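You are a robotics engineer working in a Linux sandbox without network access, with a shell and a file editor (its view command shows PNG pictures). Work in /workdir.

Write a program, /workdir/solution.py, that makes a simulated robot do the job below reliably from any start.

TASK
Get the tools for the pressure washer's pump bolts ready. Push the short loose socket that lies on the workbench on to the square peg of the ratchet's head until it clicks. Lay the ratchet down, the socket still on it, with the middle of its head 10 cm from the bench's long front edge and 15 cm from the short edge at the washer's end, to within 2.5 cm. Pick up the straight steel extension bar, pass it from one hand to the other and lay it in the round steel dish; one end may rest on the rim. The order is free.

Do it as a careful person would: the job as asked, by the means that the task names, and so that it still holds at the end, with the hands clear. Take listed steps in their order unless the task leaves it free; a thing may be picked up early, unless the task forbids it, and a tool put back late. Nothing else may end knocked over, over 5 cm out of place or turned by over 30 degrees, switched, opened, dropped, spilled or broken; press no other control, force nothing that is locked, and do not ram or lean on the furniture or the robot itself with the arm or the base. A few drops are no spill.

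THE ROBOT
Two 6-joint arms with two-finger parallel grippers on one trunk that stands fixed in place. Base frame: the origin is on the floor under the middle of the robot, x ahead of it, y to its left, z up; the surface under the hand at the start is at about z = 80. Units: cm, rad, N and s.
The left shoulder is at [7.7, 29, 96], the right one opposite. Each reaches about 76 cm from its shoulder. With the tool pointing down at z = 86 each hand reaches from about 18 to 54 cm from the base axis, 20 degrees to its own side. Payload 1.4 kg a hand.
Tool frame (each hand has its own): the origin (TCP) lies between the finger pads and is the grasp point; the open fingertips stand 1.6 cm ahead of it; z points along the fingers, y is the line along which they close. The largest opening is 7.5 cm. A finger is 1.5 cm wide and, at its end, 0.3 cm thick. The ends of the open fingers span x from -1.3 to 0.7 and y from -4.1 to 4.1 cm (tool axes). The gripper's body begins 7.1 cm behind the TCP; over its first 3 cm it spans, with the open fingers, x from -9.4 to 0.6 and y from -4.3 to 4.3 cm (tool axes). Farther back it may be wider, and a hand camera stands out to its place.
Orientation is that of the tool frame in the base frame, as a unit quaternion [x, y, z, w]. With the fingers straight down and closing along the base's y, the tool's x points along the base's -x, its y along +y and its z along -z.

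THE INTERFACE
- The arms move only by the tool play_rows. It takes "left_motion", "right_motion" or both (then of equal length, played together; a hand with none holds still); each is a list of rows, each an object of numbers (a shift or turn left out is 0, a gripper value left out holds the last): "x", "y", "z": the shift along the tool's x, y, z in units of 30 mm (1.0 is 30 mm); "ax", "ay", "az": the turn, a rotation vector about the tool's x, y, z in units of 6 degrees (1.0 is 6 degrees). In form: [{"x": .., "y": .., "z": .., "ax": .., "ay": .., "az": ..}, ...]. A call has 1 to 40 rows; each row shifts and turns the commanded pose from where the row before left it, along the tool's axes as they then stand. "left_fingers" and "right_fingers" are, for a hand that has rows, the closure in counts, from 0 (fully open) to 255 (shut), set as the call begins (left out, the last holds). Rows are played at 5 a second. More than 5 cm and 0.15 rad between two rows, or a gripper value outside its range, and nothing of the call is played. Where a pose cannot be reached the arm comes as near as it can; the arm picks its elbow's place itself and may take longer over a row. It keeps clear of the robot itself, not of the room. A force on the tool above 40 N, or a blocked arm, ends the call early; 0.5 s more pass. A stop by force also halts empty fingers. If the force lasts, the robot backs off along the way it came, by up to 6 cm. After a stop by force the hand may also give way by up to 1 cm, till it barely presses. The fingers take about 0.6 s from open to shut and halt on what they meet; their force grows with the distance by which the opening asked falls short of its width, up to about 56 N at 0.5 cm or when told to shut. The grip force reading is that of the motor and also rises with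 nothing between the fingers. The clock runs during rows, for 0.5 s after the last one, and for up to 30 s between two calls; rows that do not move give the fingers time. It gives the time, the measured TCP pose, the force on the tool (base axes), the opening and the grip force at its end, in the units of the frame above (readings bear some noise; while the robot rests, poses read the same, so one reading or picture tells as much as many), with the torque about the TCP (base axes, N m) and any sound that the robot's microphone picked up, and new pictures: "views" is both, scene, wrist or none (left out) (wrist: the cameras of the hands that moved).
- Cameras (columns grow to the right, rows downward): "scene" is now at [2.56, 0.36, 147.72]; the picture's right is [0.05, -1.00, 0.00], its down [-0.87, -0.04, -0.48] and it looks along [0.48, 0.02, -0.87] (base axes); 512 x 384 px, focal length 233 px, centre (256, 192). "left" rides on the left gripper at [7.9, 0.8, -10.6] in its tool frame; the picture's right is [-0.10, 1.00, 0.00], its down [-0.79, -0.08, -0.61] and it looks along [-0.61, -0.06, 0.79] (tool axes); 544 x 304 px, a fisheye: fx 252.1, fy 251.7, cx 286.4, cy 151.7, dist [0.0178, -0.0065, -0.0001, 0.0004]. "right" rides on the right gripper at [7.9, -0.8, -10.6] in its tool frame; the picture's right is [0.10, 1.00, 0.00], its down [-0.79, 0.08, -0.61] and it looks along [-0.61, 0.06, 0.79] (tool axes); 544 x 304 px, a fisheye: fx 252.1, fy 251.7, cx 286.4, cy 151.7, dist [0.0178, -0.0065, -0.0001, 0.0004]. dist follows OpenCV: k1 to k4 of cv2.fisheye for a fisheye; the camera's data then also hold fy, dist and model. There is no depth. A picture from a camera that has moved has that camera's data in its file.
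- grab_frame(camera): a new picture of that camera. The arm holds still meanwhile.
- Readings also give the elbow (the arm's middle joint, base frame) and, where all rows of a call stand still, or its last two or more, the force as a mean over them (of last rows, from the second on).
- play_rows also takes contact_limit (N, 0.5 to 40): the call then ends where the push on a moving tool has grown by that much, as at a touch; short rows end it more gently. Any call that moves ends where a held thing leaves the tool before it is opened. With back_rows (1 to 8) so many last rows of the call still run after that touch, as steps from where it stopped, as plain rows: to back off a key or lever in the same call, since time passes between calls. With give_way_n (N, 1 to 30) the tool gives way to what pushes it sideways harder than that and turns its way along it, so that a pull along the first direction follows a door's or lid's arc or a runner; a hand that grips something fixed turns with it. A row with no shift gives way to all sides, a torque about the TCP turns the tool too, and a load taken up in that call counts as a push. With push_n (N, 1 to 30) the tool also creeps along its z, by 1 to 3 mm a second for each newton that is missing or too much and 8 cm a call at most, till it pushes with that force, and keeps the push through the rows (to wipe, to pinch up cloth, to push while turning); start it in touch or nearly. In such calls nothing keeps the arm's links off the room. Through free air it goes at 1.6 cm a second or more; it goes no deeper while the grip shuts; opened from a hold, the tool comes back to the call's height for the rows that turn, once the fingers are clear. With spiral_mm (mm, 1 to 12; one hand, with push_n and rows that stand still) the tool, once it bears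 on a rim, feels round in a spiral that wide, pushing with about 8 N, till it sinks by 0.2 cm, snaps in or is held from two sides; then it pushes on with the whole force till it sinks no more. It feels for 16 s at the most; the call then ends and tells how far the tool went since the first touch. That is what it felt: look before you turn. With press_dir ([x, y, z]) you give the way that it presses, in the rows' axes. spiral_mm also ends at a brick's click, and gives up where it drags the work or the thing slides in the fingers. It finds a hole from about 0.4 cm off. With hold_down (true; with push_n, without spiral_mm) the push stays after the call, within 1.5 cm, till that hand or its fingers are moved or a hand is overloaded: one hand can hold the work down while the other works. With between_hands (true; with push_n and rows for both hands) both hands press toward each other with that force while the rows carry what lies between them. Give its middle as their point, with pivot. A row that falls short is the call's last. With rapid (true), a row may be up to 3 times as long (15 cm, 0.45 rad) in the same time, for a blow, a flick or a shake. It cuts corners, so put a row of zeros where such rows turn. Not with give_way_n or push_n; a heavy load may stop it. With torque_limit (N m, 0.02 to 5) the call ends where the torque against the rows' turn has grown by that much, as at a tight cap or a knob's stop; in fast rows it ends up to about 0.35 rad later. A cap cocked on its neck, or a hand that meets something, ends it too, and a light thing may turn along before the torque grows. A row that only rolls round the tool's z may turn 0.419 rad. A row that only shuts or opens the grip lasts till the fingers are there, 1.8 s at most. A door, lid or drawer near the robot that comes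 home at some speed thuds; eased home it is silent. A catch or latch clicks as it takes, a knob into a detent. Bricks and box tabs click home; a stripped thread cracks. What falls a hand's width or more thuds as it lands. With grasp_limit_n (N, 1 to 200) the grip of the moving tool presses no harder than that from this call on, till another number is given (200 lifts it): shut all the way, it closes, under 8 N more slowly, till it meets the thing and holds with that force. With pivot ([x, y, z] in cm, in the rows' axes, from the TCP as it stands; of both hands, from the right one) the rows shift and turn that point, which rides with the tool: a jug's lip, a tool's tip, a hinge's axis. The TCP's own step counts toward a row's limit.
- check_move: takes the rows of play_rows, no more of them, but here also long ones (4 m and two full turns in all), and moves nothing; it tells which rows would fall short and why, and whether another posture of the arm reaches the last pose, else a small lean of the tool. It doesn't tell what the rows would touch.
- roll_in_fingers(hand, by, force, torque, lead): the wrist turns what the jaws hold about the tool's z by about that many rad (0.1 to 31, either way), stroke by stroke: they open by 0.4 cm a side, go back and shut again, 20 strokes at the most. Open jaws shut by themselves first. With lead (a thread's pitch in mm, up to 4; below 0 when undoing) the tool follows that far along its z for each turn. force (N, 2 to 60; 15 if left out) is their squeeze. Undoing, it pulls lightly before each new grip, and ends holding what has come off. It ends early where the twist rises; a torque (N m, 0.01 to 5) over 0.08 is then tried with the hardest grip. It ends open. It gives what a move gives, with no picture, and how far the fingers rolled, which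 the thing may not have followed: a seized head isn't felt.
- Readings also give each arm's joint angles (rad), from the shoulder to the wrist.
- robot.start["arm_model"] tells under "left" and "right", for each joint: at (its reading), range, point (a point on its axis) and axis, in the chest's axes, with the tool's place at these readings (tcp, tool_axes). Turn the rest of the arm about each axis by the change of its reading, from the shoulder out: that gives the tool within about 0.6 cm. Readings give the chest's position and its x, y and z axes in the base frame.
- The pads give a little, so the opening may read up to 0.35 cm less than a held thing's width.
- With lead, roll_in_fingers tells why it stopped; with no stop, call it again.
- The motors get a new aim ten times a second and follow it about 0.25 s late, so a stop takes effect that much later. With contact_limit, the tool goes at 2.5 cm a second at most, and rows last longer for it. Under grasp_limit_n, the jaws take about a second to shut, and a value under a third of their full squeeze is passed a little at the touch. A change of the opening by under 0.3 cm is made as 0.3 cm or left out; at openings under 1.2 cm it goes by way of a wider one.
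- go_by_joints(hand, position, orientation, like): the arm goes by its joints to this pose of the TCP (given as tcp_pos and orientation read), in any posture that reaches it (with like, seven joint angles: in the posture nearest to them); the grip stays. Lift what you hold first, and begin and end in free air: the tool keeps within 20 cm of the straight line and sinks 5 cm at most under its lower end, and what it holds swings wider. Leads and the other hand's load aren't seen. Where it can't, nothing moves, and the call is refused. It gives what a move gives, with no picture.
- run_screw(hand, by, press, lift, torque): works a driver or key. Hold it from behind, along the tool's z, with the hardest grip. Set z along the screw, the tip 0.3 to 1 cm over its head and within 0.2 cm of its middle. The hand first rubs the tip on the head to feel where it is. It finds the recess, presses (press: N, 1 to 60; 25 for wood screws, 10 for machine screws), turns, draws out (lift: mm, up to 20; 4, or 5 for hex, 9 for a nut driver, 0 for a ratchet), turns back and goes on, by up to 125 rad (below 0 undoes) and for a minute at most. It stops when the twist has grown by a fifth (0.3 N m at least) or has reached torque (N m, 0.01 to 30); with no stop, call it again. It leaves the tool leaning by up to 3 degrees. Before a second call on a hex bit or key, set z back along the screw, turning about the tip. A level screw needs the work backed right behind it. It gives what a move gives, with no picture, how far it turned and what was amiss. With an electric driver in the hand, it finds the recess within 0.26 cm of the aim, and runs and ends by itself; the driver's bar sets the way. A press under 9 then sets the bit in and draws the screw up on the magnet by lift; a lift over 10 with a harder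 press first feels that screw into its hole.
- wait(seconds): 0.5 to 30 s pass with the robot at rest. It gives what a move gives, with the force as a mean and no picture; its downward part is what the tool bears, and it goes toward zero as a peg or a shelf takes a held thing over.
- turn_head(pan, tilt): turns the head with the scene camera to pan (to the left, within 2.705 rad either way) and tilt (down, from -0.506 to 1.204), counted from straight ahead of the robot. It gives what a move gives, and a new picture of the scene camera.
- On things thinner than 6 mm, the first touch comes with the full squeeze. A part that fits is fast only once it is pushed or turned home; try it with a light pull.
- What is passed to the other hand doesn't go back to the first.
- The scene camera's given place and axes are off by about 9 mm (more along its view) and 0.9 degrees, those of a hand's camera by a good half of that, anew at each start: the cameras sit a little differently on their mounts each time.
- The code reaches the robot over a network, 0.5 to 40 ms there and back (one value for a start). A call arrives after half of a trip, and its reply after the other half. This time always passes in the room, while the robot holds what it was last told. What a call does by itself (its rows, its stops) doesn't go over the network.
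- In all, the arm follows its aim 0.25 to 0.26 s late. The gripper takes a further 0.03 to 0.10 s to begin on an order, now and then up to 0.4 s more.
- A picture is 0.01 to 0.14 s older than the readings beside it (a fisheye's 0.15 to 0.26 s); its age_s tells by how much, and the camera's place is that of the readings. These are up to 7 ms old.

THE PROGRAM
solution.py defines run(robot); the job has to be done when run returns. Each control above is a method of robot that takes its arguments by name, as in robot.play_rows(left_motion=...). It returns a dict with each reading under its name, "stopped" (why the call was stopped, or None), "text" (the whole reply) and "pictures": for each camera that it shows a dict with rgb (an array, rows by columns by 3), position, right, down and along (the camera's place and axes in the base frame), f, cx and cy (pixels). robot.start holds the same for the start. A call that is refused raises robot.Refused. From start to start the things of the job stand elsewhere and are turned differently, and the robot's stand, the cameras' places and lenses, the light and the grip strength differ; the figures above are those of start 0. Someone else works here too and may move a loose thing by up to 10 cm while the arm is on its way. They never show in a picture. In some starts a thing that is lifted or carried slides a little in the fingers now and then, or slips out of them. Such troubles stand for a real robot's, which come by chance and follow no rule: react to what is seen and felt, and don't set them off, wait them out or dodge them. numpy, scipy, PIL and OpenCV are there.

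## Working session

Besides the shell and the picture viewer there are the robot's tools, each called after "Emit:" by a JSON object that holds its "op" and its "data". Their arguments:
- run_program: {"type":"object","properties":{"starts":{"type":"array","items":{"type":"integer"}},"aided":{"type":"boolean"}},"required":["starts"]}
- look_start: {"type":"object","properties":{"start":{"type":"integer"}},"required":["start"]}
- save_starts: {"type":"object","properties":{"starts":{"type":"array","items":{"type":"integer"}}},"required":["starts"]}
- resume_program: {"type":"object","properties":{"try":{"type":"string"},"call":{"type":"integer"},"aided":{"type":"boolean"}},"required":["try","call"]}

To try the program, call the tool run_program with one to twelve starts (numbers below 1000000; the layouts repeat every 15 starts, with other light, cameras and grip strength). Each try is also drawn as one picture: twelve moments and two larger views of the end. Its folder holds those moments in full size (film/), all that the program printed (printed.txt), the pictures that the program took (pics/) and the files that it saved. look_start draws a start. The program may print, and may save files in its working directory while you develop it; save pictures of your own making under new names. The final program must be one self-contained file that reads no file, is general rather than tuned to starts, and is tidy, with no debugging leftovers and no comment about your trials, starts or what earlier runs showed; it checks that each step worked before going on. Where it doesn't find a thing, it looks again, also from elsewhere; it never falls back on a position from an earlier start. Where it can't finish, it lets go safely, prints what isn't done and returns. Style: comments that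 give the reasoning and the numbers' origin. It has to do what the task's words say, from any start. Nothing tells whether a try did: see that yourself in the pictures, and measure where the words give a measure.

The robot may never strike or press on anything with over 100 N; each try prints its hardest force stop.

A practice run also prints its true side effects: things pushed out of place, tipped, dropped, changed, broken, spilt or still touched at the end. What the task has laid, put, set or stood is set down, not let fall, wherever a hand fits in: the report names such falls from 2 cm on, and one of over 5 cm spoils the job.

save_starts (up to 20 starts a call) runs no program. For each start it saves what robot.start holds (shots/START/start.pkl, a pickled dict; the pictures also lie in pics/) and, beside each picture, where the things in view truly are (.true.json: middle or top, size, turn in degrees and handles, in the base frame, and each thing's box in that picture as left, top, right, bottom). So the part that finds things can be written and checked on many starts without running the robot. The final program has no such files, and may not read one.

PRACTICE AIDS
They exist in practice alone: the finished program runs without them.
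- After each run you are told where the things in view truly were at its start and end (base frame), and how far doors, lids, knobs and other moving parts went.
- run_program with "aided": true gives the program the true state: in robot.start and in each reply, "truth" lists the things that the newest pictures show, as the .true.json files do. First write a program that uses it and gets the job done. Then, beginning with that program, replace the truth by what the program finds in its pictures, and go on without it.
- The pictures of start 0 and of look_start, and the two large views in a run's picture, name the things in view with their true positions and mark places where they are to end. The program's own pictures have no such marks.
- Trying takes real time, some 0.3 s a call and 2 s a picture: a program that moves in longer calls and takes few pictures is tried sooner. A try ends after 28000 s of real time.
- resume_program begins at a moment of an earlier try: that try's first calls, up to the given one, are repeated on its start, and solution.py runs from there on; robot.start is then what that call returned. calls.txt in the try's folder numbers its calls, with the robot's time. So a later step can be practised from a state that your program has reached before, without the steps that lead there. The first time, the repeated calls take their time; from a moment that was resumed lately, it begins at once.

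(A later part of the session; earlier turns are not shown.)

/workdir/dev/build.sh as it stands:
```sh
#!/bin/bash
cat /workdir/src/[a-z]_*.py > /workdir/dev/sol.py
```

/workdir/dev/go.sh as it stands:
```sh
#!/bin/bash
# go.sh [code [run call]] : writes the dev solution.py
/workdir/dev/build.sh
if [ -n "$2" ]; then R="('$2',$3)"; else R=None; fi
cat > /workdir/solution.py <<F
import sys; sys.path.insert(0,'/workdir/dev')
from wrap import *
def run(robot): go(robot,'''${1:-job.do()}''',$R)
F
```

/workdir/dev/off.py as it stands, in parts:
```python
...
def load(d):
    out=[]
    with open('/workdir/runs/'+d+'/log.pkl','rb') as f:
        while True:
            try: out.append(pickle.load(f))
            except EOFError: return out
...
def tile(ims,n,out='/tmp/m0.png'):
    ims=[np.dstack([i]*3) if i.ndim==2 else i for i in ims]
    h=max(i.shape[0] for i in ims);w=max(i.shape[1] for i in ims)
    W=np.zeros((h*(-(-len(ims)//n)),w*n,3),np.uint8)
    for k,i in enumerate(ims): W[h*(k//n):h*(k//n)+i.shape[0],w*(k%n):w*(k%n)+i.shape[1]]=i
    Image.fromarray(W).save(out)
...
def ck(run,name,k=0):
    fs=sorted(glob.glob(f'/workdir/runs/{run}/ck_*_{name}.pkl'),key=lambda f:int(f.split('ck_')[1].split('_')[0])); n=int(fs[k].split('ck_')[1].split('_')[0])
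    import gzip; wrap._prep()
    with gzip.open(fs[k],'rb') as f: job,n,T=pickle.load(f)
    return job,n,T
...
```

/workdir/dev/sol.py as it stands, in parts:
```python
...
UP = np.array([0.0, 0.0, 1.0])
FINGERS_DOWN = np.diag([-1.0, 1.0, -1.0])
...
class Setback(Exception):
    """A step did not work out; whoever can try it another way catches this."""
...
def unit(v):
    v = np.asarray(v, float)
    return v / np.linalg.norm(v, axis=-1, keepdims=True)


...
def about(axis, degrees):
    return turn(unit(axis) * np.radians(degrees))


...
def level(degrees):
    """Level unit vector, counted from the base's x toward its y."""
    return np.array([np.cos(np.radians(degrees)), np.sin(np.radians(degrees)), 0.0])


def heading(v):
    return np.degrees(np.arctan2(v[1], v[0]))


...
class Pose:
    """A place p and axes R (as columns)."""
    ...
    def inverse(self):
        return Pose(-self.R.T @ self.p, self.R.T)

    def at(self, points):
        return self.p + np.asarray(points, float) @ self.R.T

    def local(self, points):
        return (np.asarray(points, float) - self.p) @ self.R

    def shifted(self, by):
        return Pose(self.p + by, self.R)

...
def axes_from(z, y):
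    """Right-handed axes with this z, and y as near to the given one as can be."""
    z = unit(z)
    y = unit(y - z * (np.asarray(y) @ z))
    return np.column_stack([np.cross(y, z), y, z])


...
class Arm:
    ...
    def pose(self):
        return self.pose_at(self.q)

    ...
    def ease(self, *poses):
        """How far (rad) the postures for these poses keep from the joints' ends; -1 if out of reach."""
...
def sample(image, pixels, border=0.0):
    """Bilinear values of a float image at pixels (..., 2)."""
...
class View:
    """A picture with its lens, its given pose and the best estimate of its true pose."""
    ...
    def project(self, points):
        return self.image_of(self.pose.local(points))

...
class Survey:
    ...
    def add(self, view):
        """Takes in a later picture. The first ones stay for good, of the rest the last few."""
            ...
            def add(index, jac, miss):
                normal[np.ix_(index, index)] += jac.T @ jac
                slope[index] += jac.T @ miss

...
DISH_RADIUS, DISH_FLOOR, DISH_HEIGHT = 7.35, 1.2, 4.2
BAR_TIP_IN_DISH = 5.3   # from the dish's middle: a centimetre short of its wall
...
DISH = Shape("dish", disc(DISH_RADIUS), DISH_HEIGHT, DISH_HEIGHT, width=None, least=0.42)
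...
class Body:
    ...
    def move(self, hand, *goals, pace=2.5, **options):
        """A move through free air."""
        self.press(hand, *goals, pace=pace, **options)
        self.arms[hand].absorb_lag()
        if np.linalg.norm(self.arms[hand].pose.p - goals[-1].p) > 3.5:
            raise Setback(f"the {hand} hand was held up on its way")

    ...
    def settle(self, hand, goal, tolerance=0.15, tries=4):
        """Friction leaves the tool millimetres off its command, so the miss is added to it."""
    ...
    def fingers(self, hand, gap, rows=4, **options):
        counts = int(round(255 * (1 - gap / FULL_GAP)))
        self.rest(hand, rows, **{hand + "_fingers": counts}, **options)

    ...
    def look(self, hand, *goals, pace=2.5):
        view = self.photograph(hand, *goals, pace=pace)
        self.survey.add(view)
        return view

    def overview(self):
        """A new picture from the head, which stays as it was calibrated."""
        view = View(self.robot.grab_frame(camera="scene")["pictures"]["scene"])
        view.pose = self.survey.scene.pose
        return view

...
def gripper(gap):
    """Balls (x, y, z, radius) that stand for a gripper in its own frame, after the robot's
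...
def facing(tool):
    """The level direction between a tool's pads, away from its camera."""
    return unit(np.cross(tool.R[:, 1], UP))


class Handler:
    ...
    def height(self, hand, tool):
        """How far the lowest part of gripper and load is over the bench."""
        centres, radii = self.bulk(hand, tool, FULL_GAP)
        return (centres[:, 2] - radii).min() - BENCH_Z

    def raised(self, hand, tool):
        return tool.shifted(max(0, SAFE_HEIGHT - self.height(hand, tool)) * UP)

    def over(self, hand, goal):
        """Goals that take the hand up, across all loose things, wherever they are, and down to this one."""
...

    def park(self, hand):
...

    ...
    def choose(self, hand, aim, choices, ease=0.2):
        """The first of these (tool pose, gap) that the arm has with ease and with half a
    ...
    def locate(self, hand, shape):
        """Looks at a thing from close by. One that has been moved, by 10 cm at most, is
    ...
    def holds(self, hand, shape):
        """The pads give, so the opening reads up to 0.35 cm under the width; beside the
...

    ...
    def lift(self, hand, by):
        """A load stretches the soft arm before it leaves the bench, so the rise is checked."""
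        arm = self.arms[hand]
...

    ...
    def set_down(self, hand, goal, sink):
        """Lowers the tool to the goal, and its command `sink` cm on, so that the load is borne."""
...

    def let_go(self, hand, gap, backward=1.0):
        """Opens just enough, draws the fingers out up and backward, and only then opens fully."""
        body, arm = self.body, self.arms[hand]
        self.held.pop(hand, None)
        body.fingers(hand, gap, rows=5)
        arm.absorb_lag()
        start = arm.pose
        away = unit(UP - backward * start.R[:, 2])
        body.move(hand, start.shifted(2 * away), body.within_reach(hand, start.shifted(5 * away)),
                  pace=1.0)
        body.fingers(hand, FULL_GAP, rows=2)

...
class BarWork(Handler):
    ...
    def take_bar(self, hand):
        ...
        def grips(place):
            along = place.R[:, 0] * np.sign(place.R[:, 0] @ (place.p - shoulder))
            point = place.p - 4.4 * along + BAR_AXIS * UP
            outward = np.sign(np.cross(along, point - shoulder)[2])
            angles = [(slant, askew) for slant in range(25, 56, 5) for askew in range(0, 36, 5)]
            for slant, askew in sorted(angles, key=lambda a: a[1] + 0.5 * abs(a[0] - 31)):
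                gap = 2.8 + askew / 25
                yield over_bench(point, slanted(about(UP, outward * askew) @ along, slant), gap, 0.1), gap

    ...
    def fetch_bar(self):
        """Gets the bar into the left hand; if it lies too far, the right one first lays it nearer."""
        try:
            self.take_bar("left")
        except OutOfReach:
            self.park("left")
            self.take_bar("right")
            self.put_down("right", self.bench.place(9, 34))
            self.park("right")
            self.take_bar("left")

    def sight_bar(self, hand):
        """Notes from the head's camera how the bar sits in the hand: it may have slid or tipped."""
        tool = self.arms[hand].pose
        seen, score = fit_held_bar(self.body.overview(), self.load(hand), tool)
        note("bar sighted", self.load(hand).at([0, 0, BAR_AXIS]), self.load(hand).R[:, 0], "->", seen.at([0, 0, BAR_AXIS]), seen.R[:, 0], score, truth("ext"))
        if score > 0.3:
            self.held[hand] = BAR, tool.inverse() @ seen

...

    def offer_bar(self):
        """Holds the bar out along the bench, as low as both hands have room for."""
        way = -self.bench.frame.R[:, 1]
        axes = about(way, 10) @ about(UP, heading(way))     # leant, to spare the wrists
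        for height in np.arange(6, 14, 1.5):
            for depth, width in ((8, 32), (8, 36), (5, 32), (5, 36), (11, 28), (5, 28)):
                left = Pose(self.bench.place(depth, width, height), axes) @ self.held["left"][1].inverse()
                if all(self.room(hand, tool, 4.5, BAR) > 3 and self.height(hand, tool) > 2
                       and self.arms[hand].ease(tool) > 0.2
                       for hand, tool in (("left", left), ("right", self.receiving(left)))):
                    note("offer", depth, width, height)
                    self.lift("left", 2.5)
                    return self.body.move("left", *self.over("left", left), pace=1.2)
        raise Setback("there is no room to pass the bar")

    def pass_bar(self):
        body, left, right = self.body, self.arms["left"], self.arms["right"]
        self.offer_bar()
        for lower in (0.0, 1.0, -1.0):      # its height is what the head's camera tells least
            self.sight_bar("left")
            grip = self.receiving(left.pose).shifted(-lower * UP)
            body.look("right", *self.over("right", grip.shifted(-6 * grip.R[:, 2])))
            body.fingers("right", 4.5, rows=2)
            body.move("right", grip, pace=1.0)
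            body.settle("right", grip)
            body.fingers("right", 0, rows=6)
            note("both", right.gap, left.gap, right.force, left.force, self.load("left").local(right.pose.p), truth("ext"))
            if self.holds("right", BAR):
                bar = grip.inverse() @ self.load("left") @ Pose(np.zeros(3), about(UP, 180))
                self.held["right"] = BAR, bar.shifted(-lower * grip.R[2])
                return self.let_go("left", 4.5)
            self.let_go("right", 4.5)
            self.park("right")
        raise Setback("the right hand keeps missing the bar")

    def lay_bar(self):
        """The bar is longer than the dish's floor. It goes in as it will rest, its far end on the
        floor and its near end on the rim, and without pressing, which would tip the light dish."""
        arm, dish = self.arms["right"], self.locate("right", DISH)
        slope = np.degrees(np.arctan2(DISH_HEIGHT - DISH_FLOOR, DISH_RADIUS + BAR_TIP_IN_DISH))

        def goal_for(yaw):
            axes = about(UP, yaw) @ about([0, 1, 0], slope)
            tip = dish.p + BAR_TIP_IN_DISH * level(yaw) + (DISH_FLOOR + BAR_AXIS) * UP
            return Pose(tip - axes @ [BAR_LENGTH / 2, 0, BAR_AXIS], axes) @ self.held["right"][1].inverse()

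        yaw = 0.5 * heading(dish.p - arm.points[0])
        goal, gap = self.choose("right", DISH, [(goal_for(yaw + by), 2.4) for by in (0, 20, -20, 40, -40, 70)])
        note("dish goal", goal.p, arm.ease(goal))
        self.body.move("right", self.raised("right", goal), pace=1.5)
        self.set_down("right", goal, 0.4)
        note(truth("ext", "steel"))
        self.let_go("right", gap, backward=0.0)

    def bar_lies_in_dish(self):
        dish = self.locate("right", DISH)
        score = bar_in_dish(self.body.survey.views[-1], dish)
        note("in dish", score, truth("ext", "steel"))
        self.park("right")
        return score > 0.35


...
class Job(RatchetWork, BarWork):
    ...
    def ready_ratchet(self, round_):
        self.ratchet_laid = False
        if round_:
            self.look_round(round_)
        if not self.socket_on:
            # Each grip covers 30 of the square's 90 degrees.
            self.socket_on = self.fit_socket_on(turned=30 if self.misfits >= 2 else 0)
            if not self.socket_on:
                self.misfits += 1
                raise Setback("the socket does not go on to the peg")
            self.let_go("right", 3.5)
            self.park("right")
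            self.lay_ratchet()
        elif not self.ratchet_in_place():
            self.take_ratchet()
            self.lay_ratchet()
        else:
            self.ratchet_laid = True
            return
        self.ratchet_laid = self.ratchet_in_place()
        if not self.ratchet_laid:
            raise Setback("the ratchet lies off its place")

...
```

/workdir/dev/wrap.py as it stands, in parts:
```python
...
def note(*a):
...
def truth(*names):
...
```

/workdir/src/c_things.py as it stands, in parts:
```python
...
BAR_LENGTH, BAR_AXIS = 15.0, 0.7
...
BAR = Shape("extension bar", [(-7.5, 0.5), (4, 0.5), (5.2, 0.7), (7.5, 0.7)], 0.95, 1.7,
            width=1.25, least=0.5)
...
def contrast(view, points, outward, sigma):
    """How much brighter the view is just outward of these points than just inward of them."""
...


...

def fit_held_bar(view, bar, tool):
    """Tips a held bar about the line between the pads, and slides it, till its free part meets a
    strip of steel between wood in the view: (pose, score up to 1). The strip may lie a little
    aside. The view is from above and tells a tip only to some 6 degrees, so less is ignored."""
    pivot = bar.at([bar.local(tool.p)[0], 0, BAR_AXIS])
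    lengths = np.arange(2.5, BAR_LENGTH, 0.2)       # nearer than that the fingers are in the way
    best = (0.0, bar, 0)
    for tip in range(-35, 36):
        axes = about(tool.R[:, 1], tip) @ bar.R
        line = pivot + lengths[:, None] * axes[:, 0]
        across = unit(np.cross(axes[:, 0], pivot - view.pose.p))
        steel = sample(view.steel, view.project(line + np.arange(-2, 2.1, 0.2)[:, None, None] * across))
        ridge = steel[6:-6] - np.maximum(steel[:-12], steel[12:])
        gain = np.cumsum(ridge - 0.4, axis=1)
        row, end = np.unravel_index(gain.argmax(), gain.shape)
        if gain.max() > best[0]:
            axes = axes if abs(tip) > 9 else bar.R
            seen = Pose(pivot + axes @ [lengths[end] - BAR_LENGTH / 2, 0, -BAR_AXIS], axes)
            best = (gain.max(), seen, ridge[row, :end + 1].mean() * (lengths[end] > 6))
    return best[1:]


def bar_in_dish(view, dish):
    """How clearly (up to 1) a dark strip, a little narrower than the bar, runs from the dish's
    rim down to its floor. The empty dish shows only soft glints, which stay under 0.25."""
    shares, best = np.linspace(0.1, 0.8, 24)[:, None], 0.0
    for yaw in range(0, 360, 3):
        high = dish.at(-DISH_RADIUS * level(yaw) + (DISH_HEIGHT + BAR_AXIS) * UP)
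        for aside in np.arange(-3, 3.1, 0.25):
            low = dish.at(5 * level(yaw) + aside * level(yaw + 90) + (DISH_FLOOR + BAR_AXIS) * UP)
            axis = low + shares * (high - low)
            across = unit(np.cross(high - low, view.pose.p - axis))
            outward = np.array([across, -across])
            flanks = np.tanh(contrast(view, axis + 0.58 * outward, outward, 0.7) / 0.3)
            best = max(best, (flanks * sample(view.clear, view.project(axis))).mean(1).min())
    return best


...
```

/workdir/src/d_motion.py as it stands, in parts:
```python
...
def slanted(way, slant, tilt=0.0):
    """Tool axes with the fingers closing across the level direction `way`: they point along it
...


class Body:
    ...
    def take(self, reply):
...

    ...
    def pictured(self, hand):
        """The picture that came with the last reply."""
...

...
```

```bash
cd /workdir; python3 - <<'E'
import re
s=open('src/c_things.py').read()
a=s.index('def fit_held_bar'); b=s.index('def bar_in_dish')
s=s[:a]+'''def free_length(view, pivot, way):
    """How far a held bar stands out along `way`, by where a strip of steel between wood ends in
    the view; None if there is none. The strip may lie aside, and its start may be hidden."""
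    lengths = np.arange(2.5, BAR_LENGTH, 0.2)
    asides = np.arange(-2.6, 2.7, 0.2)[:, None, None] * unit(np.cross(way, pivot - view.pose.p))
    steel = sample(view.steel, view.project(pivot + lengths[:, None] * way + asides))
    gain = np.cumsum(steel[6:-6] - np.maximum(steel[:-12], steel[12:]) - 0.4, axis=1)
    gain -= np.minimum.accumulate(gain, axis=1)
    return lengths[gain.max(0).argmax()] if gain.max() > 4 else None    # 1.3 cm of clear strip


def fit_bar_end(view, pivot, end, hinge):
    """How far (degrees) a held bar has tipped about the hinge between the pads, by where its thick
    end, a round face with a dark square hole, shows in the view; and a score up to 1. The face
    may lie a little aside, and its chamfer leaves its size open."""
    ring = np.array([level(a) for a in range(0, 360, 10)])
    flats = np.repeat(ring[::9], 5, axis=0)
    square = flats + np.tile(np.linspace(-0.8, 0.8, 5), 4)[:, None] * np.cross(UP, flats)
    length = np.linalg.norm(end - pivot)
    tips = np.arange(-0.55, 0.55, 0.07 / length)
    tries = np.array(np.meshgrid(tips, np.arange(-1.2, 1.21, 0.07), [0.85, 0.92, 1.0, 1.08])).reshape(3, -1).T

    def edges(points, outward):
        tip, aside, size = tries.T[..., None, None]
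        way = np.cos(tip) * unit(end - pivot) + np.sin(tip) * unit(np.cross(hinge, end - pivot))
        points, outward = (v[:, :1] * hinge + v[:, 1:2] * np.cross(way, hinge) for v in (points, outward))
        return np.tanh(contrast(view, pivot + length * way + aside * hinge + size * points, outward, 1.0) / 0.4)

    rims = np.abs(edges(0.85 * ring, ring)).mean(-1)
    roundest = np.argsort(-rims)[:800]
    tries, rolls = tries[roundest], [about(UP, a) for a in range(0, 90, 10)]
    scores = rims[roundest] + np.max([edges(0.48 * square @ R, flats @ R).mean(-1) for R in rolls], 0)
    return np.degrees(tries[scores.argmax(), 0]), scores.max() / 2


'''+s[b:]
open('src/c_things.py','w').write(s)
E
dev/build.sh; cat > dev/t_end3.py <<'E'
from off import *
import sys,time
for run in sys.argv[1:]:
    L=load(run); job,n,T=ck(run,'pass_bar'); hand='left'; bar0=job.held['left'][1]; done=False
    for i,(nm,k,r) in enumerate(L[1:],1):
        if i<=n: continue
        if 'left_tcp_pos' in r:
            for a in job.arms.values(): a.take(r)
            job.body.reply=r
        if job.arms['left'].gap>4 and hand=='left':
            hand='right'; job.held['right']=BAR,Pose([0,0,0],slanted(np.array([1.,0,0]),50)).inverse()@Pose([2.0,0,-BAR_AXIS])
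        tool=job.arms[hand].pose; bar=job.load(hand); pivot=bar.at([bar.local(tool.p)[0],0,BAR_AXIS])
        tr=[(t['tilt']) for t in r.get('truth',[]) if t['name'].startswith('ext')]
        if nm=='grab_frame':
            v=View(r['pictures']['scene']); v.pose=job.body.survey.scene.pose
            fl=free_length(v,pivot,bar.R[:,0]); pr=7.5-bar.local(pivot)[0]
            print(run,hand,'length',fl and round(fl,1),'prior',round(pr,1),'truth tilt',tr)
            if fl: job.held[hand]=BAR,job.held[hand][1]@Pose([fl-pr,0,0])
        if 'right' in r.get('pictures',{}):
            v=job.body.pictured('right'); job.body.survey.add(v)
            tool=job.arms[hand].pose; bar=job.load(hand); pivot=bar.at([bar.local(tool.p)[0],0,BAR_AXIS])
            end=bar.at([7.5*(1 if hand=='left' else -1),0,BAR_AXIS]); t0=time.time()
            tip,sc=fit_bar_end(v,pivot,end,tool.R[:,1]); t1=time.time()
            neg=[round(float(fit_bar_end(v,pivot+d*tool.R[:,1],end+d*tool.R[:,1],tool.R[:,1])[1]),2) for d in (-2.6,2.6)]
            print('     tip',round(tip,1),'score',round(float(sc),2),'neg',neg,round(t1-t0,1))
            if hand=='right': break
E
cd dev; python3 t_end3.py $(cd ../runs; ls -d 034_* 033_*)
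```

```text
033_start103 left length 11.5 prior 12.8 truth tilt [91]
     tip -3.3 score 0.73 neg [0.36, 0.52] 2.2
033_start103 right length 10.9 prior 9.5 truth tilt [92]
     tip 21.3 score 0.61 neg [0.32, 0.25] 0.2
033_start200 left length 12.3 prior 12.7 truth tilt [91]
     tip -1.2 score 0.64 neg [0.35, 0.51] 1.8
033_start200 right length 10.9 prior 9.5 truth tilt [92]
     tip 16.4 score 0.62 neg [0.24, 0.29] 0.2
034_start300 left length 11.5 prior 12.1 truth tilt [91]
     tip -1.2 score 0.73 neg [0.41, 0.46] 1.3
034_start300 right length 10.3 prior 9.5 truth tilt [92]
     tip 30.8 score 0.55 neg [0.29, 0.3] 0.2
034_start301 left length 11.7 prior 12.5 truth tilt [91]
     tip -1.7 score 0.66 neg [0.34, 0.33] 1.5
034_start301 right length 10.1 prior 9.5 truth tilt [90]
     tip -4.5 score 0.64 neg [0.31, 0.29] 0.2
034_start302 left length 11.9 prior 12.6 truth tilt [91]
     tip -1.9 score 0.64 neg [0.39, 0.32] 1.6
034_start302 right length 9.5 prior 9.5 truth tilt [91]
     tip 3.5 score 0.59 neg [0.23, 0.25] 0.2
034_start303 left length 11.3 prior 12.8 truth tilt [92]
     tip -1.0 score 0.64 neg [0.37, 0.51] 1.0
034_start303 right length 9.7 prior 9.5 truth tilt [92]
     tip -0.5 score 0.66 neg [0.23, 0.27] 0.2
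034_start304 left length 11.7 prior 12.3 truth tilt [90]
     tip -1.0 score 0.62 neg [0.32, 0.28] 1.1
034_start304 right length 9.9 prior 9.5 truth tilt [90]
     tip -0.8 score 0.66 neg [0.31, 0.25] 0.2
034_start305 left length 11.9 prior 12.5 truth tilt [91]
     tip -0.8 score 0.69 neg [0.34, 0.33] 1.4
034_start305 left length 11.7 prior 11.9 truth tilt [87]
     tip 1.7 score 0.53 neg [0.29, 0.38] 0.4
034_start305 right length 9.5 prior 9.5 truth tilt [88]
     tip 10.1 score 0.59 neg [0.3, 0.27] 0.2
034_start306 left length 11.5 prior 12.4 truth tilt [89]
     tip 3.0 score 0.61 neg [0.35, 0.38] 1.2
034_start306 right length 10.1 prior 9.5 truth tilt [89]
     tip 30.7 score 0.62 neg [0.32, 0.23] 0.2
034_start307 left length 11.9 prior 12.7 truth tilt [91]
     tip -0.2 score 0.59 neg [0.35, 0.44] 1.1
034_start307 right length 9.5 prior 9.5 truth tilt [91]
     tip 0.6 score 0.7 neg [0.3, 0.28] 0.3
034_start308 left length 11.3 prior 12.5 truth tilt [88]
     tip 2.6 score 0.65 neg [0.25, 0.33] 1.0
034_start308 right length 8.9 prior 9.5 truth tilt [88]
     tip -5.2 score 0.57 neg [0.29, 0.22] 0.3
034_start309 left length 12.1 prior 12.6 truth tilt [91]
     tip -0.0 score 0.57 neg [0.38, 0.38] 1.5
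034_start309 right length 10.1 prior 9.5 truth tilt [91]
     tip 1.2 score 0.61 neg [0.31, 0.18] 0.3
034_start311 left length 11.7 prior 12.4 truth tilt [84]
     tip 4.5 score 0.67 neg [0.29, 0.28] 1.4
034_start311 right length 9.7 prior 9.5 truth tilt [84]
     tip -10.3 score 0.59 neg [0.36, 0.23] 0.2
034_start313 left length 11.7 prior 12.9 truth tilt [91]
     tip -0.3 score 0.68 neg [0.31, 0.49] 1.2
034_start313 right length 9.9 prior 9.5 truth tilt [92]
     tip 0.7 score 0.61 neg [0.22, 0.23] 0.3
```

```bash
cd /workdir; python3 - <<'E'
s=open('src/f_job.py').read()
a=s.index('    def sight_bar(self, hand):'); b=s.index('    def offer_bar')
s=s[:a]+'''    def pivot(self, hand):
        """The point of the held bar's axis that lies between the pads."""
        bar = self.load(hand)
        return bar.at([bar.local(self.arms[hand].pose.p)[0], 0, BAR_AXIS])

    def note_slide(self, hand):
        """The head's camera shows how far the bar stands out, as it may have slid."""
        bar, pivot = self.load(hand), self.pivot(hand)
        free = free_length(self.body.overview(), pivot, bar.R[:, 0])
        slide = bar.local(pivot)[0] + free - BAR_LENGTH / 2
        note("bar slide", hand, free, slide)
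        if abs(slide) < 3.5:    # else something hides the bar's end
            self.held[hand] = BAR, self.held[hand][1] @ Pose([slide, 0, 0])

    def note_tip(self, hand, view):
        """The right hand's camera faces the bar's near end, and so shows if it has tipped."""
        tool, bar, pivot = self.arms[hand].pose, self.load(hand), self.pivot(hand)
        end = bar.at([np.copysign(BAR_LENGTH / 2, bar.local(view.pose.p)[0]), 0, BAR_AXIS])
        tip, score = fit_bar_end(view, pivot, end, tool.R[:, 1])
        note("bar tip", hand, tip, score, truth("ext"))
        if score > 0.5:
            tipped = Pose(pivot, about(tool.R[:, 1], tip)) @ bar.shifted(-pivot)
            self.held[hand] = BAR, tool.inverse() @ tipped

    def receiving(self, left):
        """The right tool's grip on the bar that the left one holds from this pose: on the plain
        shaft, and so flat that the grippers' bodies stay half a centimetre apart."""
        bar, way, balls = left @ self.held["left"][1], facing(left), gripper(0)
        front = ((left.at(balls[:, :3]) - bar.p) @ way + balls[:, 3]).max()
        axes = axes_from(np.cross(way, left.R[:, 1]), left.R[:, 1]) @ slanted(level(180), 50)
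        return Pose(bar.at([max(2.0, front + 1.1), 0, BAR_AXIS]), axes)

'''+s[b:]
a=s.index('    def pass_bar(self):'); b=s.index('    def bar_lies_in_dish')
s=s[:a]+'''    def pass_bar(self):
        body, left, right = self.body, self.arms["left"], self.arms["right"]
        self.offer_bar()
        for _ in range(3):
            self.note_slide("left")
            grip = self.receiving(left.pose)
            self.note_tip("left", body.look("right", *self.over("right", grip.shifted(-6 * grip.R[:, 2]))))
            lacking = 1.0 - self.height("right", self.receiving(left.pose))
            if lacking > 0:
                self.lift("left", lacking + 1.0)
            grip = self.receiving(left.pose)
            body.fingers("right", 4.5, rows=2)
            body.move("right", grip, pace=1.0)
            body.settle("right", grip)
            body.fingers("right", 0, rows=6)
            note("both", right.gap, left.gap, right.force, left.force, self.load("left").local(right.pose.p), truth("ext"))
            if self.holds("right", BAR):
                self.held["right"] = BAR, grip.inverse() @ self.load("left") @ Pose(np.zeros(3), about(UP, 180))
                return self.let_go("left", 4.5, backward=1.0)
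            self.let_go("right", 4.5, backward=1.0)
            self.park("right")
        raise Setback("the right hand keeps missing the bar")

    def lay_bar(self):
        """The bar is longer than the dish's floor. It goes in as it will rest, its far end on the
        floor and its near end on the rim, and without pressing, which would tip the light dish.
        If it hangs so in the fingers that the camera would meet the bench, it goes in steeper."""
        self.note_slide("right")
        self.note_tip("right", self.body.look("right"))
        arm, dish = self.arms["right"], self.locate("right", DISH)
        self.note_tip("right", self.body.survey.views[-1])
        slope = np.degrees(np.arctan2(DISH_HEIGHT - DISH_FLOOR, DISH_RADIUS + BAR_TIP_IN_DISH))

        def goal_for(yaw, steeper):
            axes = about(UP, yaw) @ about([0, 1, 0], slope + steeper)
            tip = dish.p + BAR_TIP_IN_DISH * level(yaw) + (DISH_FLOOR + BAR_AXIS) * UP
            return Pose(tip - axes @ [BAR_LENGTH / 2, 0, BAR_AXIS], axes) @ self.held["right"][1].inverse()

        yaw = 0.5 * heading(dish.p - arm.points[0])
        goal, gap = self.choose("right", DISH, [(goal_for(yaw + by, steeper), 2.4) for steeper in (0, 7, 14, 21)
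                                                for by in (0, 20, -20, 40, -40, 70)])
        note("dish goal", goal.p, arm.ease(goal), (goal @ self.held["right"][1]).R[:, 0])
        self.body.move("right", self.raised("right", goal), pace=1.5)
        self.set_down("right", goal, 0.4)
        note(truth("ext", "steel"))
        self.let_go("right", gap)

'''+s[b:]
s=s.replace('''            self.park("left")
            self.sight_bar("right")
''','''            self.park("left")
''')
s=s.replace('for slant in range(25, 56, 5)','for slant in range(20, 56, 5)')
s=s.replace('self.let_go("right", 3.5)','self.let_go("right", 3.5, backward=1.0)')
open('src/f_job.py','w').write(s)
s=open('src/e_handling.py').read()
s=s.replace('''    def let_go(self, hand, gap, backward=1.0):
        """Opens just enough, draws the fingers out up and backward, and only then opens fully."""''','''    def let_go(self, hand, gap, backward=0.0):
        """Opens just enough, draws the fingers up along their pads (and `backward` too, away
        from the other hand), and only then opens fully."""''')
s=s.replace('''        away = unit(UP - backward * start.R[:, 2])
''','''        away = unit(np.cross(facing(start), start.R[:, 1]) - backward * start.R[:, 2])
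''')
open('src/e_handling.py','w').write(s)
s=open('src/c_things.py').read()
s=s.replace("the view; None if there is none.","the view; 0 if there is none.").replace("if gain.max() > 4 else None    #","if gain.max() > 4 else 0.0     #")
open('src/c_things.py','w').write(s)
E
grep -n "let_go" src/*.py; python3 - <<'E'
import numpy as np,sys
sys.path.insert(0,'/workdir/dev')
from sol import *
t=Pose([0,0,0],slanted(level(30),37,20)); print(facing(t), np.cross(facing(t),t.R[:,1]))
t=Pose([0,0,0],FINGERS_DOWN); print(facing(t), np.cross(facing(t),t.R[:,1]))
E
dev/go.sh
```

```text
src/e_handling.py:217:            self.let_go(hand, gap)
src/e_handling.py:280:    def let_go(self, hand, gap, backward=0.0):
src/e_handling.py:299:        self.let_go(hand, shape.width + 1.7)
src/e_handling.py:315:            self.let_go(hand, min(FULL_GAP, self.arms[hand].gap + 1.7))
src/f_job.py:290:                return self.let_go("left", 4.5, backward=1.0)
src/f_job.py:291:            self.let_go("right", 4.5, backward=1.0)
src/f_job.py:317:        self.let_go("right", gap)
src/f_job.py:359:            self.let_go("right", 3.5, backward=1.0)
[ 0.8660254  0.5       -0.       ] [ 0.17101007 -0.29619813  0.93969262]
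[1. 0. 0.] [0. 0. 1.]
```

Emit:
{"op": "run_program", "data": {"starts": [300,306,312,310,314,305], "aided": true}}

```text
start 300: the program ran to its end; ended at 320 s after 136 calls; force stops 0; side effects: none; picture: runs/035_start300/film.png
truly, at the start (base frame, cm): ratchet middle [46.1, 7.4, 81.6], turned -90.0 degrees; workbench top [68.2, -47.4, 80.0], turned -90.0 degrees; extension bar middle [31.8, -18.8, 80.7], turned -91.0 degrees; steel parts dish middle [49.0, -17.0, 82.1], turned -90.0 degrees; socket middle [35.0, 0.0, 81.3], turned -90.0 degrees; right washer wheel middle [68.5, -16.4, 95.3], turned to 0.0 degrees (shut 0.0, open 360.0)
truly, at the end (base frame, cm): ratchet middle [33.5, 18.3, 81.6], turned -61.0 degrees; workbench top [68.2, -47.4, 80.0], turned -90.0 degrees; extension bar middle [47.7, -17.3, 83.7], turned 119.0 degrees; steel parts dish middle [49.0, -17.0, 82.1], turned -90.0 degrees; socket middle [36.8, 10.9, 83.3], turned -61.0 degrees; spanner middle [57.5, -47.0, 80.4], turned -86.0 degrees
truly, parts that move: right washer wheel turns from 0 (shut) to 360 (open) degrees: 0 at the start, 0 to 0 on the way, 0 at the end; old pump inlet nut turns from 0 (shut) to 360 (open) degrees: -0 at the start, -0 to -0 on the way, -0 at the end; right engine lug slides from 0 (shut) to 0 (open) mm: 0 at the start, 0 to 0 on the way, 0 at the end; oil filler neck slides from 0 (shut) to 0 (open) mm: -0 at the start, -0 to -0 on the way, -0 at the end

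start 306: the program ran to its end; ended at 326 s after 123 calls; force stops 0; side effects: none; picture: runs/035_start306/film.png
truly, at the start (base frame, cm): ratchet middle [44.9, 9.5, 81.6], turned -90.0 degrees; workbench top [68.2, -42.4, 80.0], turned -90.0 degrees; extension bar middle [31.8, -13.8, 80.7], turned -91.0 degrees; steel parts dish middle [49.0, -12.0, 82.1], turned -90.0 degrees; socket middle [35.0, 5.0, 81.3], turned -90.0 degrees; right washer wheel middle [68.5, -11.4, 95.3], turned to 0.0 degrees (shut 0.0, open 360.0); spanner middle [57.5, -42.0, 80.4], turned -86.0 degrees
truly, at the end (base frame, cm): ratchet middle [33.7, 23.4, 81.6], turned -61.0 degrees; workbench top [68.2, -42.4, 80.0], turned -90.0 degrees; extension bar middle [47.6, -12.0, 83.7], turned 119.0 degrees; steel parts dish middle [49.0, -12.0, 82.1], turned -90.0 degrees; socket middle [37.1, 16.1, 83.3], turned -60.0 degrees; spanner middle [57.5, -42.0, 80.4], turned -86.0 degrees
truly, parts that move: right washer wheel turns from 0 (shut) to 360 (open) degrees: 0 at the start, 0 to 0 on the way, 0 at the end; old pump inlet nut turns from 0 (shut) to 360 (open) degrees: -0 at the start, -0 to -0 on the way, -0 at the end; right engine lug slides from 0 (shut) to 0 (open) mm: 0 at the start, 0 to 0 on the way, 0 at the end

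start 312: the program ran to its end; ended at 324 s after 120 calls; force stops 0; side effects: none; picture: runs/035_start312/film.png
truly, at the start (base frame, cm): ratchet middle [47.6, 10.6, 81.6], turned -90.0 degrees; workbench top [68.2, -42.4, 80.0], turned -90.0 degrees; extension bar middle [31.8, -13.8, 80.7], turned -91.0 degrees; steel parts dish middle [49.0, -12.0, 82.1], turned -90.0 degrees; socket middle [35.0, 5.0, 81.3], turned -90.0 degrees; pump bolt middle [64.5, 18.8, 80.6], turned -138.0 degrees; right washer wheel middle [68.5, -11.4, 95.3], turned to 0.0 degrees (shut 0.0, open 360.0); hose coupler middle [74.3, 14.6, 116.9], turned -135.0 degrees; pump bolt middle [73.2, 21.8, 80.6], turned 30.0 degrees
truly, at the end (base frame, cm): ratchet middle [34.0, 23.4, 81.6], turned -61.0 degrees; workbench top [68.2, -42.4, 80.0], turned -90.0 degrees; extension bar middle [47.6, -12.5, 83.7], turned 121.0 degrees; steel parts dish middle [49.0, -12.0, 82.1], turned -90.0 degrees; socket middle [37.3, 16.0, 83.3], turned -60.0 degrees; spanner middle [57.5, -42.0, 80.4], turned -86.0 degrees
truly, parts that move: right washer wheel turns from 0 (shut) to 360 (open) degrees: 0 at the start, 0 to 0 on the way, 0 at the end; old pump inlet nut turns from 0 (shut) to 360 (open) degrees: -0 at the start, -0 to -0 on the way, -0 at the end; right engine lug slides from 0 (shut) to 0 (open) mm: 0 at the start, 0 to 0 on the way, 0 at the end

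start 310: the program ran to its end; ended at 331 s after 123 calls; force stops 0; side effects: none; picture: runs/035_start310/film.png
truly, at the start (base frame, cm): ratchet middle [45.2, 14.8, 81.6], turned -90.0 degrees; workbench top [73.2, -42.4, 80.0], turned -90.0 degrees; extension bar middle [36.8, -13.8, 80.7], turned -91.0 degrees; steel parts dish middle [54.0, -12.0, 82.1], turned -90.0 degrees; socket middle [40.0, 5.0, 81.3], turned -90.0 degrees; right washer wheel middle [73.5, -11.4, 95.3], turned to 0.0 degrees (shut 0.0, open 360.0); pump bolt middle [69.5, 18.8, 80.6], turned -138.0 degrees
truly, at the end (base frame, cm): ratchet middle [38.9, 23.6, 81.6], turned -61.0 degrees; workbench top [73.2, -42.4, 80.0], turned -90.0 degrees; extension bar middle [52.2, -12.6, 83.7], turned 119.0 degrees; steel parts dish middle [54.0, -12.0, 82.1], turned -90.0 degrees; socket middle [42.8, 16.6, 83.5], turned -61.0 degrees
truly, parts that move: right washer wheel turns from 0 (shut) to 360 (open) degrees: 0 at the start, 0 to 0 on the way, 0 at the end; old pump inlet nut turns from 0 (shut) to 360 (open) degrees: -0 at the start, -0 to -0 on the way, -0 at the end

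start 314: the program ran to its end; ended at 323 s after 124 calls; force stops 0; side effects: none; picture: runs/035_start314/film.png
truly, at the start (base frame, cm): ratchet middle [51.2, 8.6, 81.6], turned -90.0 degrees; workbench top [73.2, -47.4, 80.0], turned -90.0 degrees; extension bar middle [36.8, -18.8, 80.7], turned -91.0 degrees; steel parts dish middle [54.0, -17.0, 82.1], turned -90.0 degrees; socket middle [40.0, 0.0, 81.3], turned -90.0 degrees
truly, at the end (base frame, cm): ratchet middle [38.5, 18.5, 81.6], turned -62.0 degrees; workbench top [73.2, -47.4, 80.0], turned -90.0 degrees; extension bar middle [52.7, -17.3, 83.7], turned 118.0 degrees; steel parts dish middle [54.0, -17.0, 82.1], turned -90.0 degrees; socket middle [41.8, 11.1, 83.3], turned -61.0 degrees; spanner middle [62.5, -47.0, 80.4], turned -86.0 degrees
truly, parts that move: right washer wheel turns from 0 (shut) to 360 (open) degrees: 0 at the start, 0 to 0 on the way, 0 at the end; old pump inlet nut turns from 0 (shut) to 360 (open) degrees: -0 at the start, -0 to -0 on the way, -0 at the end; right engine lug slides from 0 (shut) to 0 (open) mm: 0 at the start, 0 to 0 on the way, 0 at the end

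start 305: the program ran to its end; ended at 323 s after 123 calls; force stops 0; side effects: none; picture: runs/035_start305/film.png
truly, at the start (base frame, cm): ratchet middle [46.3, 4.4, 81.6], turned -90.0 degrees; workbench top [73.2, -52.4, 80.0], turned -90.0 degrees; extension bar middle [36.8, -23.8, 80.7], turned -91.0 degrees; steel parts dish middle [54.0, -22.0, 82.1], turned -90.0 degrees; socket middle [40.0, -5.0, 81.3], turned -90.0 degrees
truly, at the end (base frame, cm): ratchet middle [38.2, 13.6, 81.6], turned -61.0 degrees; workbench top [73.2, -52.4, 80.0], turned -90.0 degrees; extension bar middle [52.0, -21.9, 83.6], turned -176.0 degrees; steel parts dish middle [54.0, -22.0, 82.1], turned -90.0 degrees; socket middle [41.6, 6.3, 83.3], turned -60.0 degrees
truly, parts that move: right washer wheel turns from 0 (shut) to 360 (open) degrees: 0 at the start, 0 to 0 on the way, 0 at the end; old pump inlet nut turns from 0 (shut) to 360 (open) degrees: -0 at the start, -0 to -0 on the way, -0 at the end; right engine lug slides from 0 (shut) to 0 (open) mm: 0 at the start, 0 to 0 on the way, 0 at the end
```

```bash
cd /workdir; sed -n '/>>> find_head/,$p' runs/035_start310/dev.txt | cut -c1-240; for d in runs/035_start3*; do echo == $d; grep -h -E "bar grip|bar slide|bar tip|both|in dish|dish goal|Setback|^calls" $d/dev.txt | cut -c1-200 | head -12; done
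```

```text
#44 >>> find_head t 137.3
#48 head [41.19  1.91 82.89] 16.36 [(array([41.24,  2.41, 82.15]), np.float32(1.46), np.float64(10.7)), (array([41.25,  2.4 , 82.15]), np.float32(1.46), np.float64(10.7))] -74.75 [('ratc', [39.3, 9.0, 81.6], -78.0, 14)]
#52 socket in hand [0.39 0.   2.32] [ 0.08 -0.    2.38] 0.1
#53 landed 0.05 [41.19  2.45 82.14] lag [-0.03 -0.25 -0.52]
#53 slide [-0.03 -0.21 -0.24] foot [-0.01  0.27  1.08] dark 0.77 to (0, 0.04) F [2.2 1.3 7. ] [('sock', [40.6, 1.0, 84.5], -77.0, 11)]
#54 slide [-0.   -0.56 -0.04] foot [0.   0.3  1.06] dark 0.87 to (0, 0.04) F [1.9 1.3 4.6] [('sock', [40.6, 1.0, 84.6], -78.0, 12)]
#55 slide [-0.01 -0.76  0.05] foot [-0.02  0.28  1.06] dark 0.88 to (0, 0.04) F [-0.1  0.1  3.2] [('sock', [40.6, 1.0, 84.6], -78.0, 13)]
#56 slide [ 0.02 -1.11  0.06] foot [ 0.04 -0.01  0.95] dark 0.81 to (0, 0.04) F [0.9 0.1 1.5] [('sock', [40.4, 0.9, 84.3], -78.0, 13)]
#57 slide [-0.09 -1.27 -0.07] foot [0.03 0.05 0.87] dark 0.87 to (0, -0.06) F [1.6 0.3 3.2] [('sock', [40.4, 0.9, 84.3], -79.0, 13)]
#59 push 10 0.66 [-4.1 -4.3 10.4] [('ratc', [39.3, 8.9, 81.6], -78.0, 14), ('sock', [40.5, 0.9, 84.0], -78.0, 13)]
   [#60 play_rows] heard: snap
#60 push 20 1.35 [-8.3 -5.7 20.1] [('ratc', [39.3, 8.9, 81.6], -78.0, 13), ('sock', [40.7, 1.0, 83.4], -78.0, 14)]
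#65 >>> lay_ratchet t 190.6
#65 carry left rise 1.5
#75 set down left [ 0.44 -0.04  0.11] [-0.3  0.1  1.1]
#79 locate ratchet [38.83 24.19 80.  ] -57.0 0.76 [('ratc', [38.9, 23.6, 81.6], -61.0, 3)]
#79 laid [-1.15 -0.07 -0.  ] [('ratc', [38.9, 23.6, 81.6], -61.0, 3), ('sock', [42.8, 16.6, 83.5], -61.0, 3)]
#79 >>> fetch_bar t 217.5
#80 locate extension bar [ 38.84 -12.82  80.  ] -2.25 0.8 [('exte', [36.8, -13.8, 80.7], -91.0, 91)]
   [#81 check_move] every row is in reach
#82 last look extension bar rise 3.0 shift [-0.   -0.09  0.  ] 0.85 [('exte', [36.8, -13.8, 80.7], -91.0, 91)]
#90 grasped 1.09 [ 0.17 -0.23  0.17] [('exte', [36.9, -14.2, 80.7], -93.0, 91)]
#90 bar grip: slant 30.79 -2.04 [-4.85  0.01  1.79]
#90 >>> pass_bar t 249.7
#90 offer 8 32 6.0
   [#95 grab_frame] taken
#95 bar slide left 11.3 -1.05
#96 bar tip left 0.43 0.61 [('exte', [39.1, 1.7, 87.0], -179.0, 90)]
#103 both 1.09 1.09 [-2.  -4.3  3.8] [ 0.5  4.7 -1.3] [ 3.28 -0.07  1.81] [('exte', [39.2, 3.5, 86.0], 176.0, 88)]
#107 >>> lay_bar t 287.4
   [#108 grab_frame] taken
#108 bar slide right 10.7 -0.33
#109 bar tip right 2.07 0.65 [('exte', [38.8, 2.8, 84.3], -178.0, 91)]
#110 locate dish [ 54.86 -10.29  80.  ] 0.0 0.67 []
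#110 bar tip right 2.4 0.57 [('exte', [49.9, -12.1, 91.4], 141.0, 118)]
   [#111 check_move] every row is in reach
#111 dish goal [ 50.05 -11.39  85.55] 0.68 [ 0.96  0.19 -0.23]
#116 set down right [0.18 0.02 0.16] [ 2.3 -0.2  3.6]
#116 [('exte', [52.3, -12.6, 83.9], 116.0, 102), ('stee', [54.0, -12.0, 82.1], -90.0, 0)]
#120 locate dish [ 54.94 -10.32  80.  ] 0.0 0.57 []
#120 in dish 0.42 [('exte', [52.2, -12.6, 83.7], 119.0, 103), ('stee', [54.0, -12.0, 82.1], -90.0, 0)]
#122 locate ratchet [39.   24.16 80.  ] -57.5 0.76 [('ratc', [38.9, 23.6, 81.6], -61.0, 3)]
#122 laid [-1.28 -0.   -0.  ] [('ratc', [38.9, 23.6, 81.6], -61.0, 3), ('sock', [42.8, 16.6, 83.5], -61.0, 3)]
#122 >>> clear_hands t 321.9
The job is done.
calls 123 real time 759 cpu 93
== runs/035_start300
#104 bar grip: slant 26.07 -19.97 [-4.65  0.01  1.8 ]
#108 bar slide left 11.5 -0.65
#109 bar tip left -1.52 0.55 [('exte', [34.0, -3.0, 87.1], -179.0, 90)]
#116 both 1.09 1.09 [-1.7 -5.3  4. ] [-0.4  3.1 -1.3] [ 3.73 -0.01  1.73] [('exte', [34.1, -1.1, 86.0], 176.0, 87)]
#121 bar slide right 11.5 0.13
#122 bar tip right -1.72 0.62 [('exte', [33.8, -1.7, 84.9], 180.0, 89)]
#123 bar tip right 1.39 0.64 [('exte', [45.5, -17.1, 90.9], 134.0, 117)]
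#124 dish goal [ 43.11 -18.54  85.7 ] 0.85 [ 0.96  0.14 -0.23]
#133 in dish 0.44 [('exte', [47.7, -17.3, 83.7], 119.0, 103), ('stee', [49.0, -17.0, 82.1], -90.0, 0)]
calls 136 real time 744 cpu 93
== runs/035_start305
#92 bar grip: slant 40.59 -23.8 [-4.98  0.01  1.71]
#97 bar slide left 11.9 -0.58
#98 bar tip left 0.17 0.69 [('exte', [38.9, -12.7, 87.3], -169.0, 92)]
#103 both 1.15 1.13 [1.3 0.3 1.6] [-0.5 -0.4  0.2] [ 2.09 -0.22  0.72] [('exte', [39.2, -12.7, 87.3], -168.0, 92)]
#108 bar slide right 9.5 -0.0
#109 bar tip right 1.3 0.58 [('exte', [39.1, -12.7, 87.2], -168.0, 92)]
#110 bar tip right -0.88 0.59 [('exte', [49.3, -22.1, 92.3], 156.0, 122)]
#111 dish goal [ 50.66 -21.13  84.15] 0.75 [ 0.97  0.09 -0.23]
#120 in dish 0.57 [('exte', [52.0, -21.9, 83.6], -176.0, 104), ('stee', [54.0, -22.0, 82.1], -90.0, 0)]
calls 123 real time 724 cpu 92
== runs/035_start306
#91 bar grip: slant 25.28 -2.41 [-4.8   0.01  1.8 ]
#95 bar slide left 11.1 -1.2
#96 bar tip left 3.9 0.61 [('exte', [34.4, 1.4, 86.8], 176.0, 88)]
#103 both 1.09 1.09 [-3.4 -5.   3.2] [ 3.3  4.7 -0.8] [ 4.08 -0.01  2.21] [('exte', [34.6, 3.8, 85.7], 171.0, 84)]
#108 bar slide right 11.1 -0.89
#109 bar tip right 2.42 0.55 [('exte', [34.5, 2.9, 84.2], 177.0, 88)]
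#110 bar tip right 0.88 0.64 [('exte', [45.7, -12.5, 91.1], 135.0, 116)]
#111 dish goal [ 43.77 -11.68  85.89] 0.76 [ 0.95  0.2  -0.23]
#120 in dish 0.56 [('exte', [47.6, -12.0, 83.7], 119.0, 103), ('stee', [49.0, -12.0, 82.1], -90.0, 0)]
calls 123 real time 725 cpu 90
== runs/035_start310
#90 bar grip: slant 30.79 -2.04 [-4.85  0.01  1.79]
#95 bar slide left 11.3 -1.05
#96 bar tip left 0.43 0.61 [('exte', [39.1, 1.7, 87.0], -179.0, 90)]
#103 both 1.09 1.09 [-2.  -4.3  3.8] [ 0.5  4.7 -1.3] [ 3.28 -0.07  1.81] [('exte', [39.2, 3.5, 86.0], 176.0, 88)]
#108 bar slide right 10.7 -0.33
#109 bar tip right 2.07 0.65 [('exte', [38.8, 2.8, 84.3], -178.0, 91)]
#110 bar tip right 2.4 0.57 [('exte', [49.9, -12.1, 91.4], 141.0, 118)]
#111 dish goal [ 50.05 -11.39  85.55] 0.68 [ 0.96  0.19 -0.23]
#120 in dish 0.42 [('exte', [52.2, -12.6, 83.7], 119.0, 103), ('stee', [54.0, -12.0, 82.1], -90.0, 0)]
calls 123 real time 759 cpu 93
== runs/035_start312
#89 bar grip: slant 25.5 -2.64 [-4.78  0.    1.8 ]
#94 bar slide left 11.5 -0.78
#95 bar tip left -1.17 0.57 [('exte', [34.1, 1.5, 86.7], -178.0, 91)]
#100 both 1.08 1.08 [-4.  -6.7  2.8] [-0.3  4.3 -0.1] [3.94 0.   1.71] [('exte', [34.1, 3.5, 85.9], 175.0, 88)]
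#105 bar slide right 11.5 0.01
#106 bar tip right 0.57 0.65 [('exte', [34.0, 3.3, 85.2], 178.0, 89)]
#107 bar tip right 1.82 0.66 [('exte', [45.8, -11.9, 91.9], 140.0, 117)]
#108 dish goal [ 43.86 -12.56  85.57] 0.81 [ 0.95  0.2  -0.23]
#117 in dish 0.41 [('exte', [47.6, -12.5, 83.7], 121.0, 103), ('stee', [49.0, -12.0, 82.1], -90.0, 0)]
calls 120 real time 712 cpu 94
== runs/035_start314
#91 bar grip: slant 35.61 -14.93 [-4.96  0.02  1.75]
#96 bar slide left 11.5 -0.96
#97 bar tip left 2.32 0.65 [('exte', [39.3, -3.3, 87.1], 175.0, 87)]
#104 both 1.14 1.09 [ 1.4  0.5 -0.7] [-0.9 -0.1  0.9] [ 2.52 -0.05  0.49] [('exte', [39.2, -2.8, 86.8], 174.0, 87)]
#109 bar slide right 9.7 -0.17
#110 bar tip right 5.57 0.6 [('exte', [39.1, -2.9, 86.6], 174.0, 87)]
#111 bar tip right 2.77 0.6 [('exte', [50.3, -17.2, 92.8], 136.0, 120)]
#112 dish goal [ 49.75 -17.77  84.5 ] 0.8 [ 0.96  0.13 -0.23]
#121 in dish 0.51 [('exte', [52.7, -17.3, 83.7], 118.0, 103), ('stee', [54.0, -17.0, 82.1], -90.0, 0)]
calls 124 real time 746 cpu 95
```

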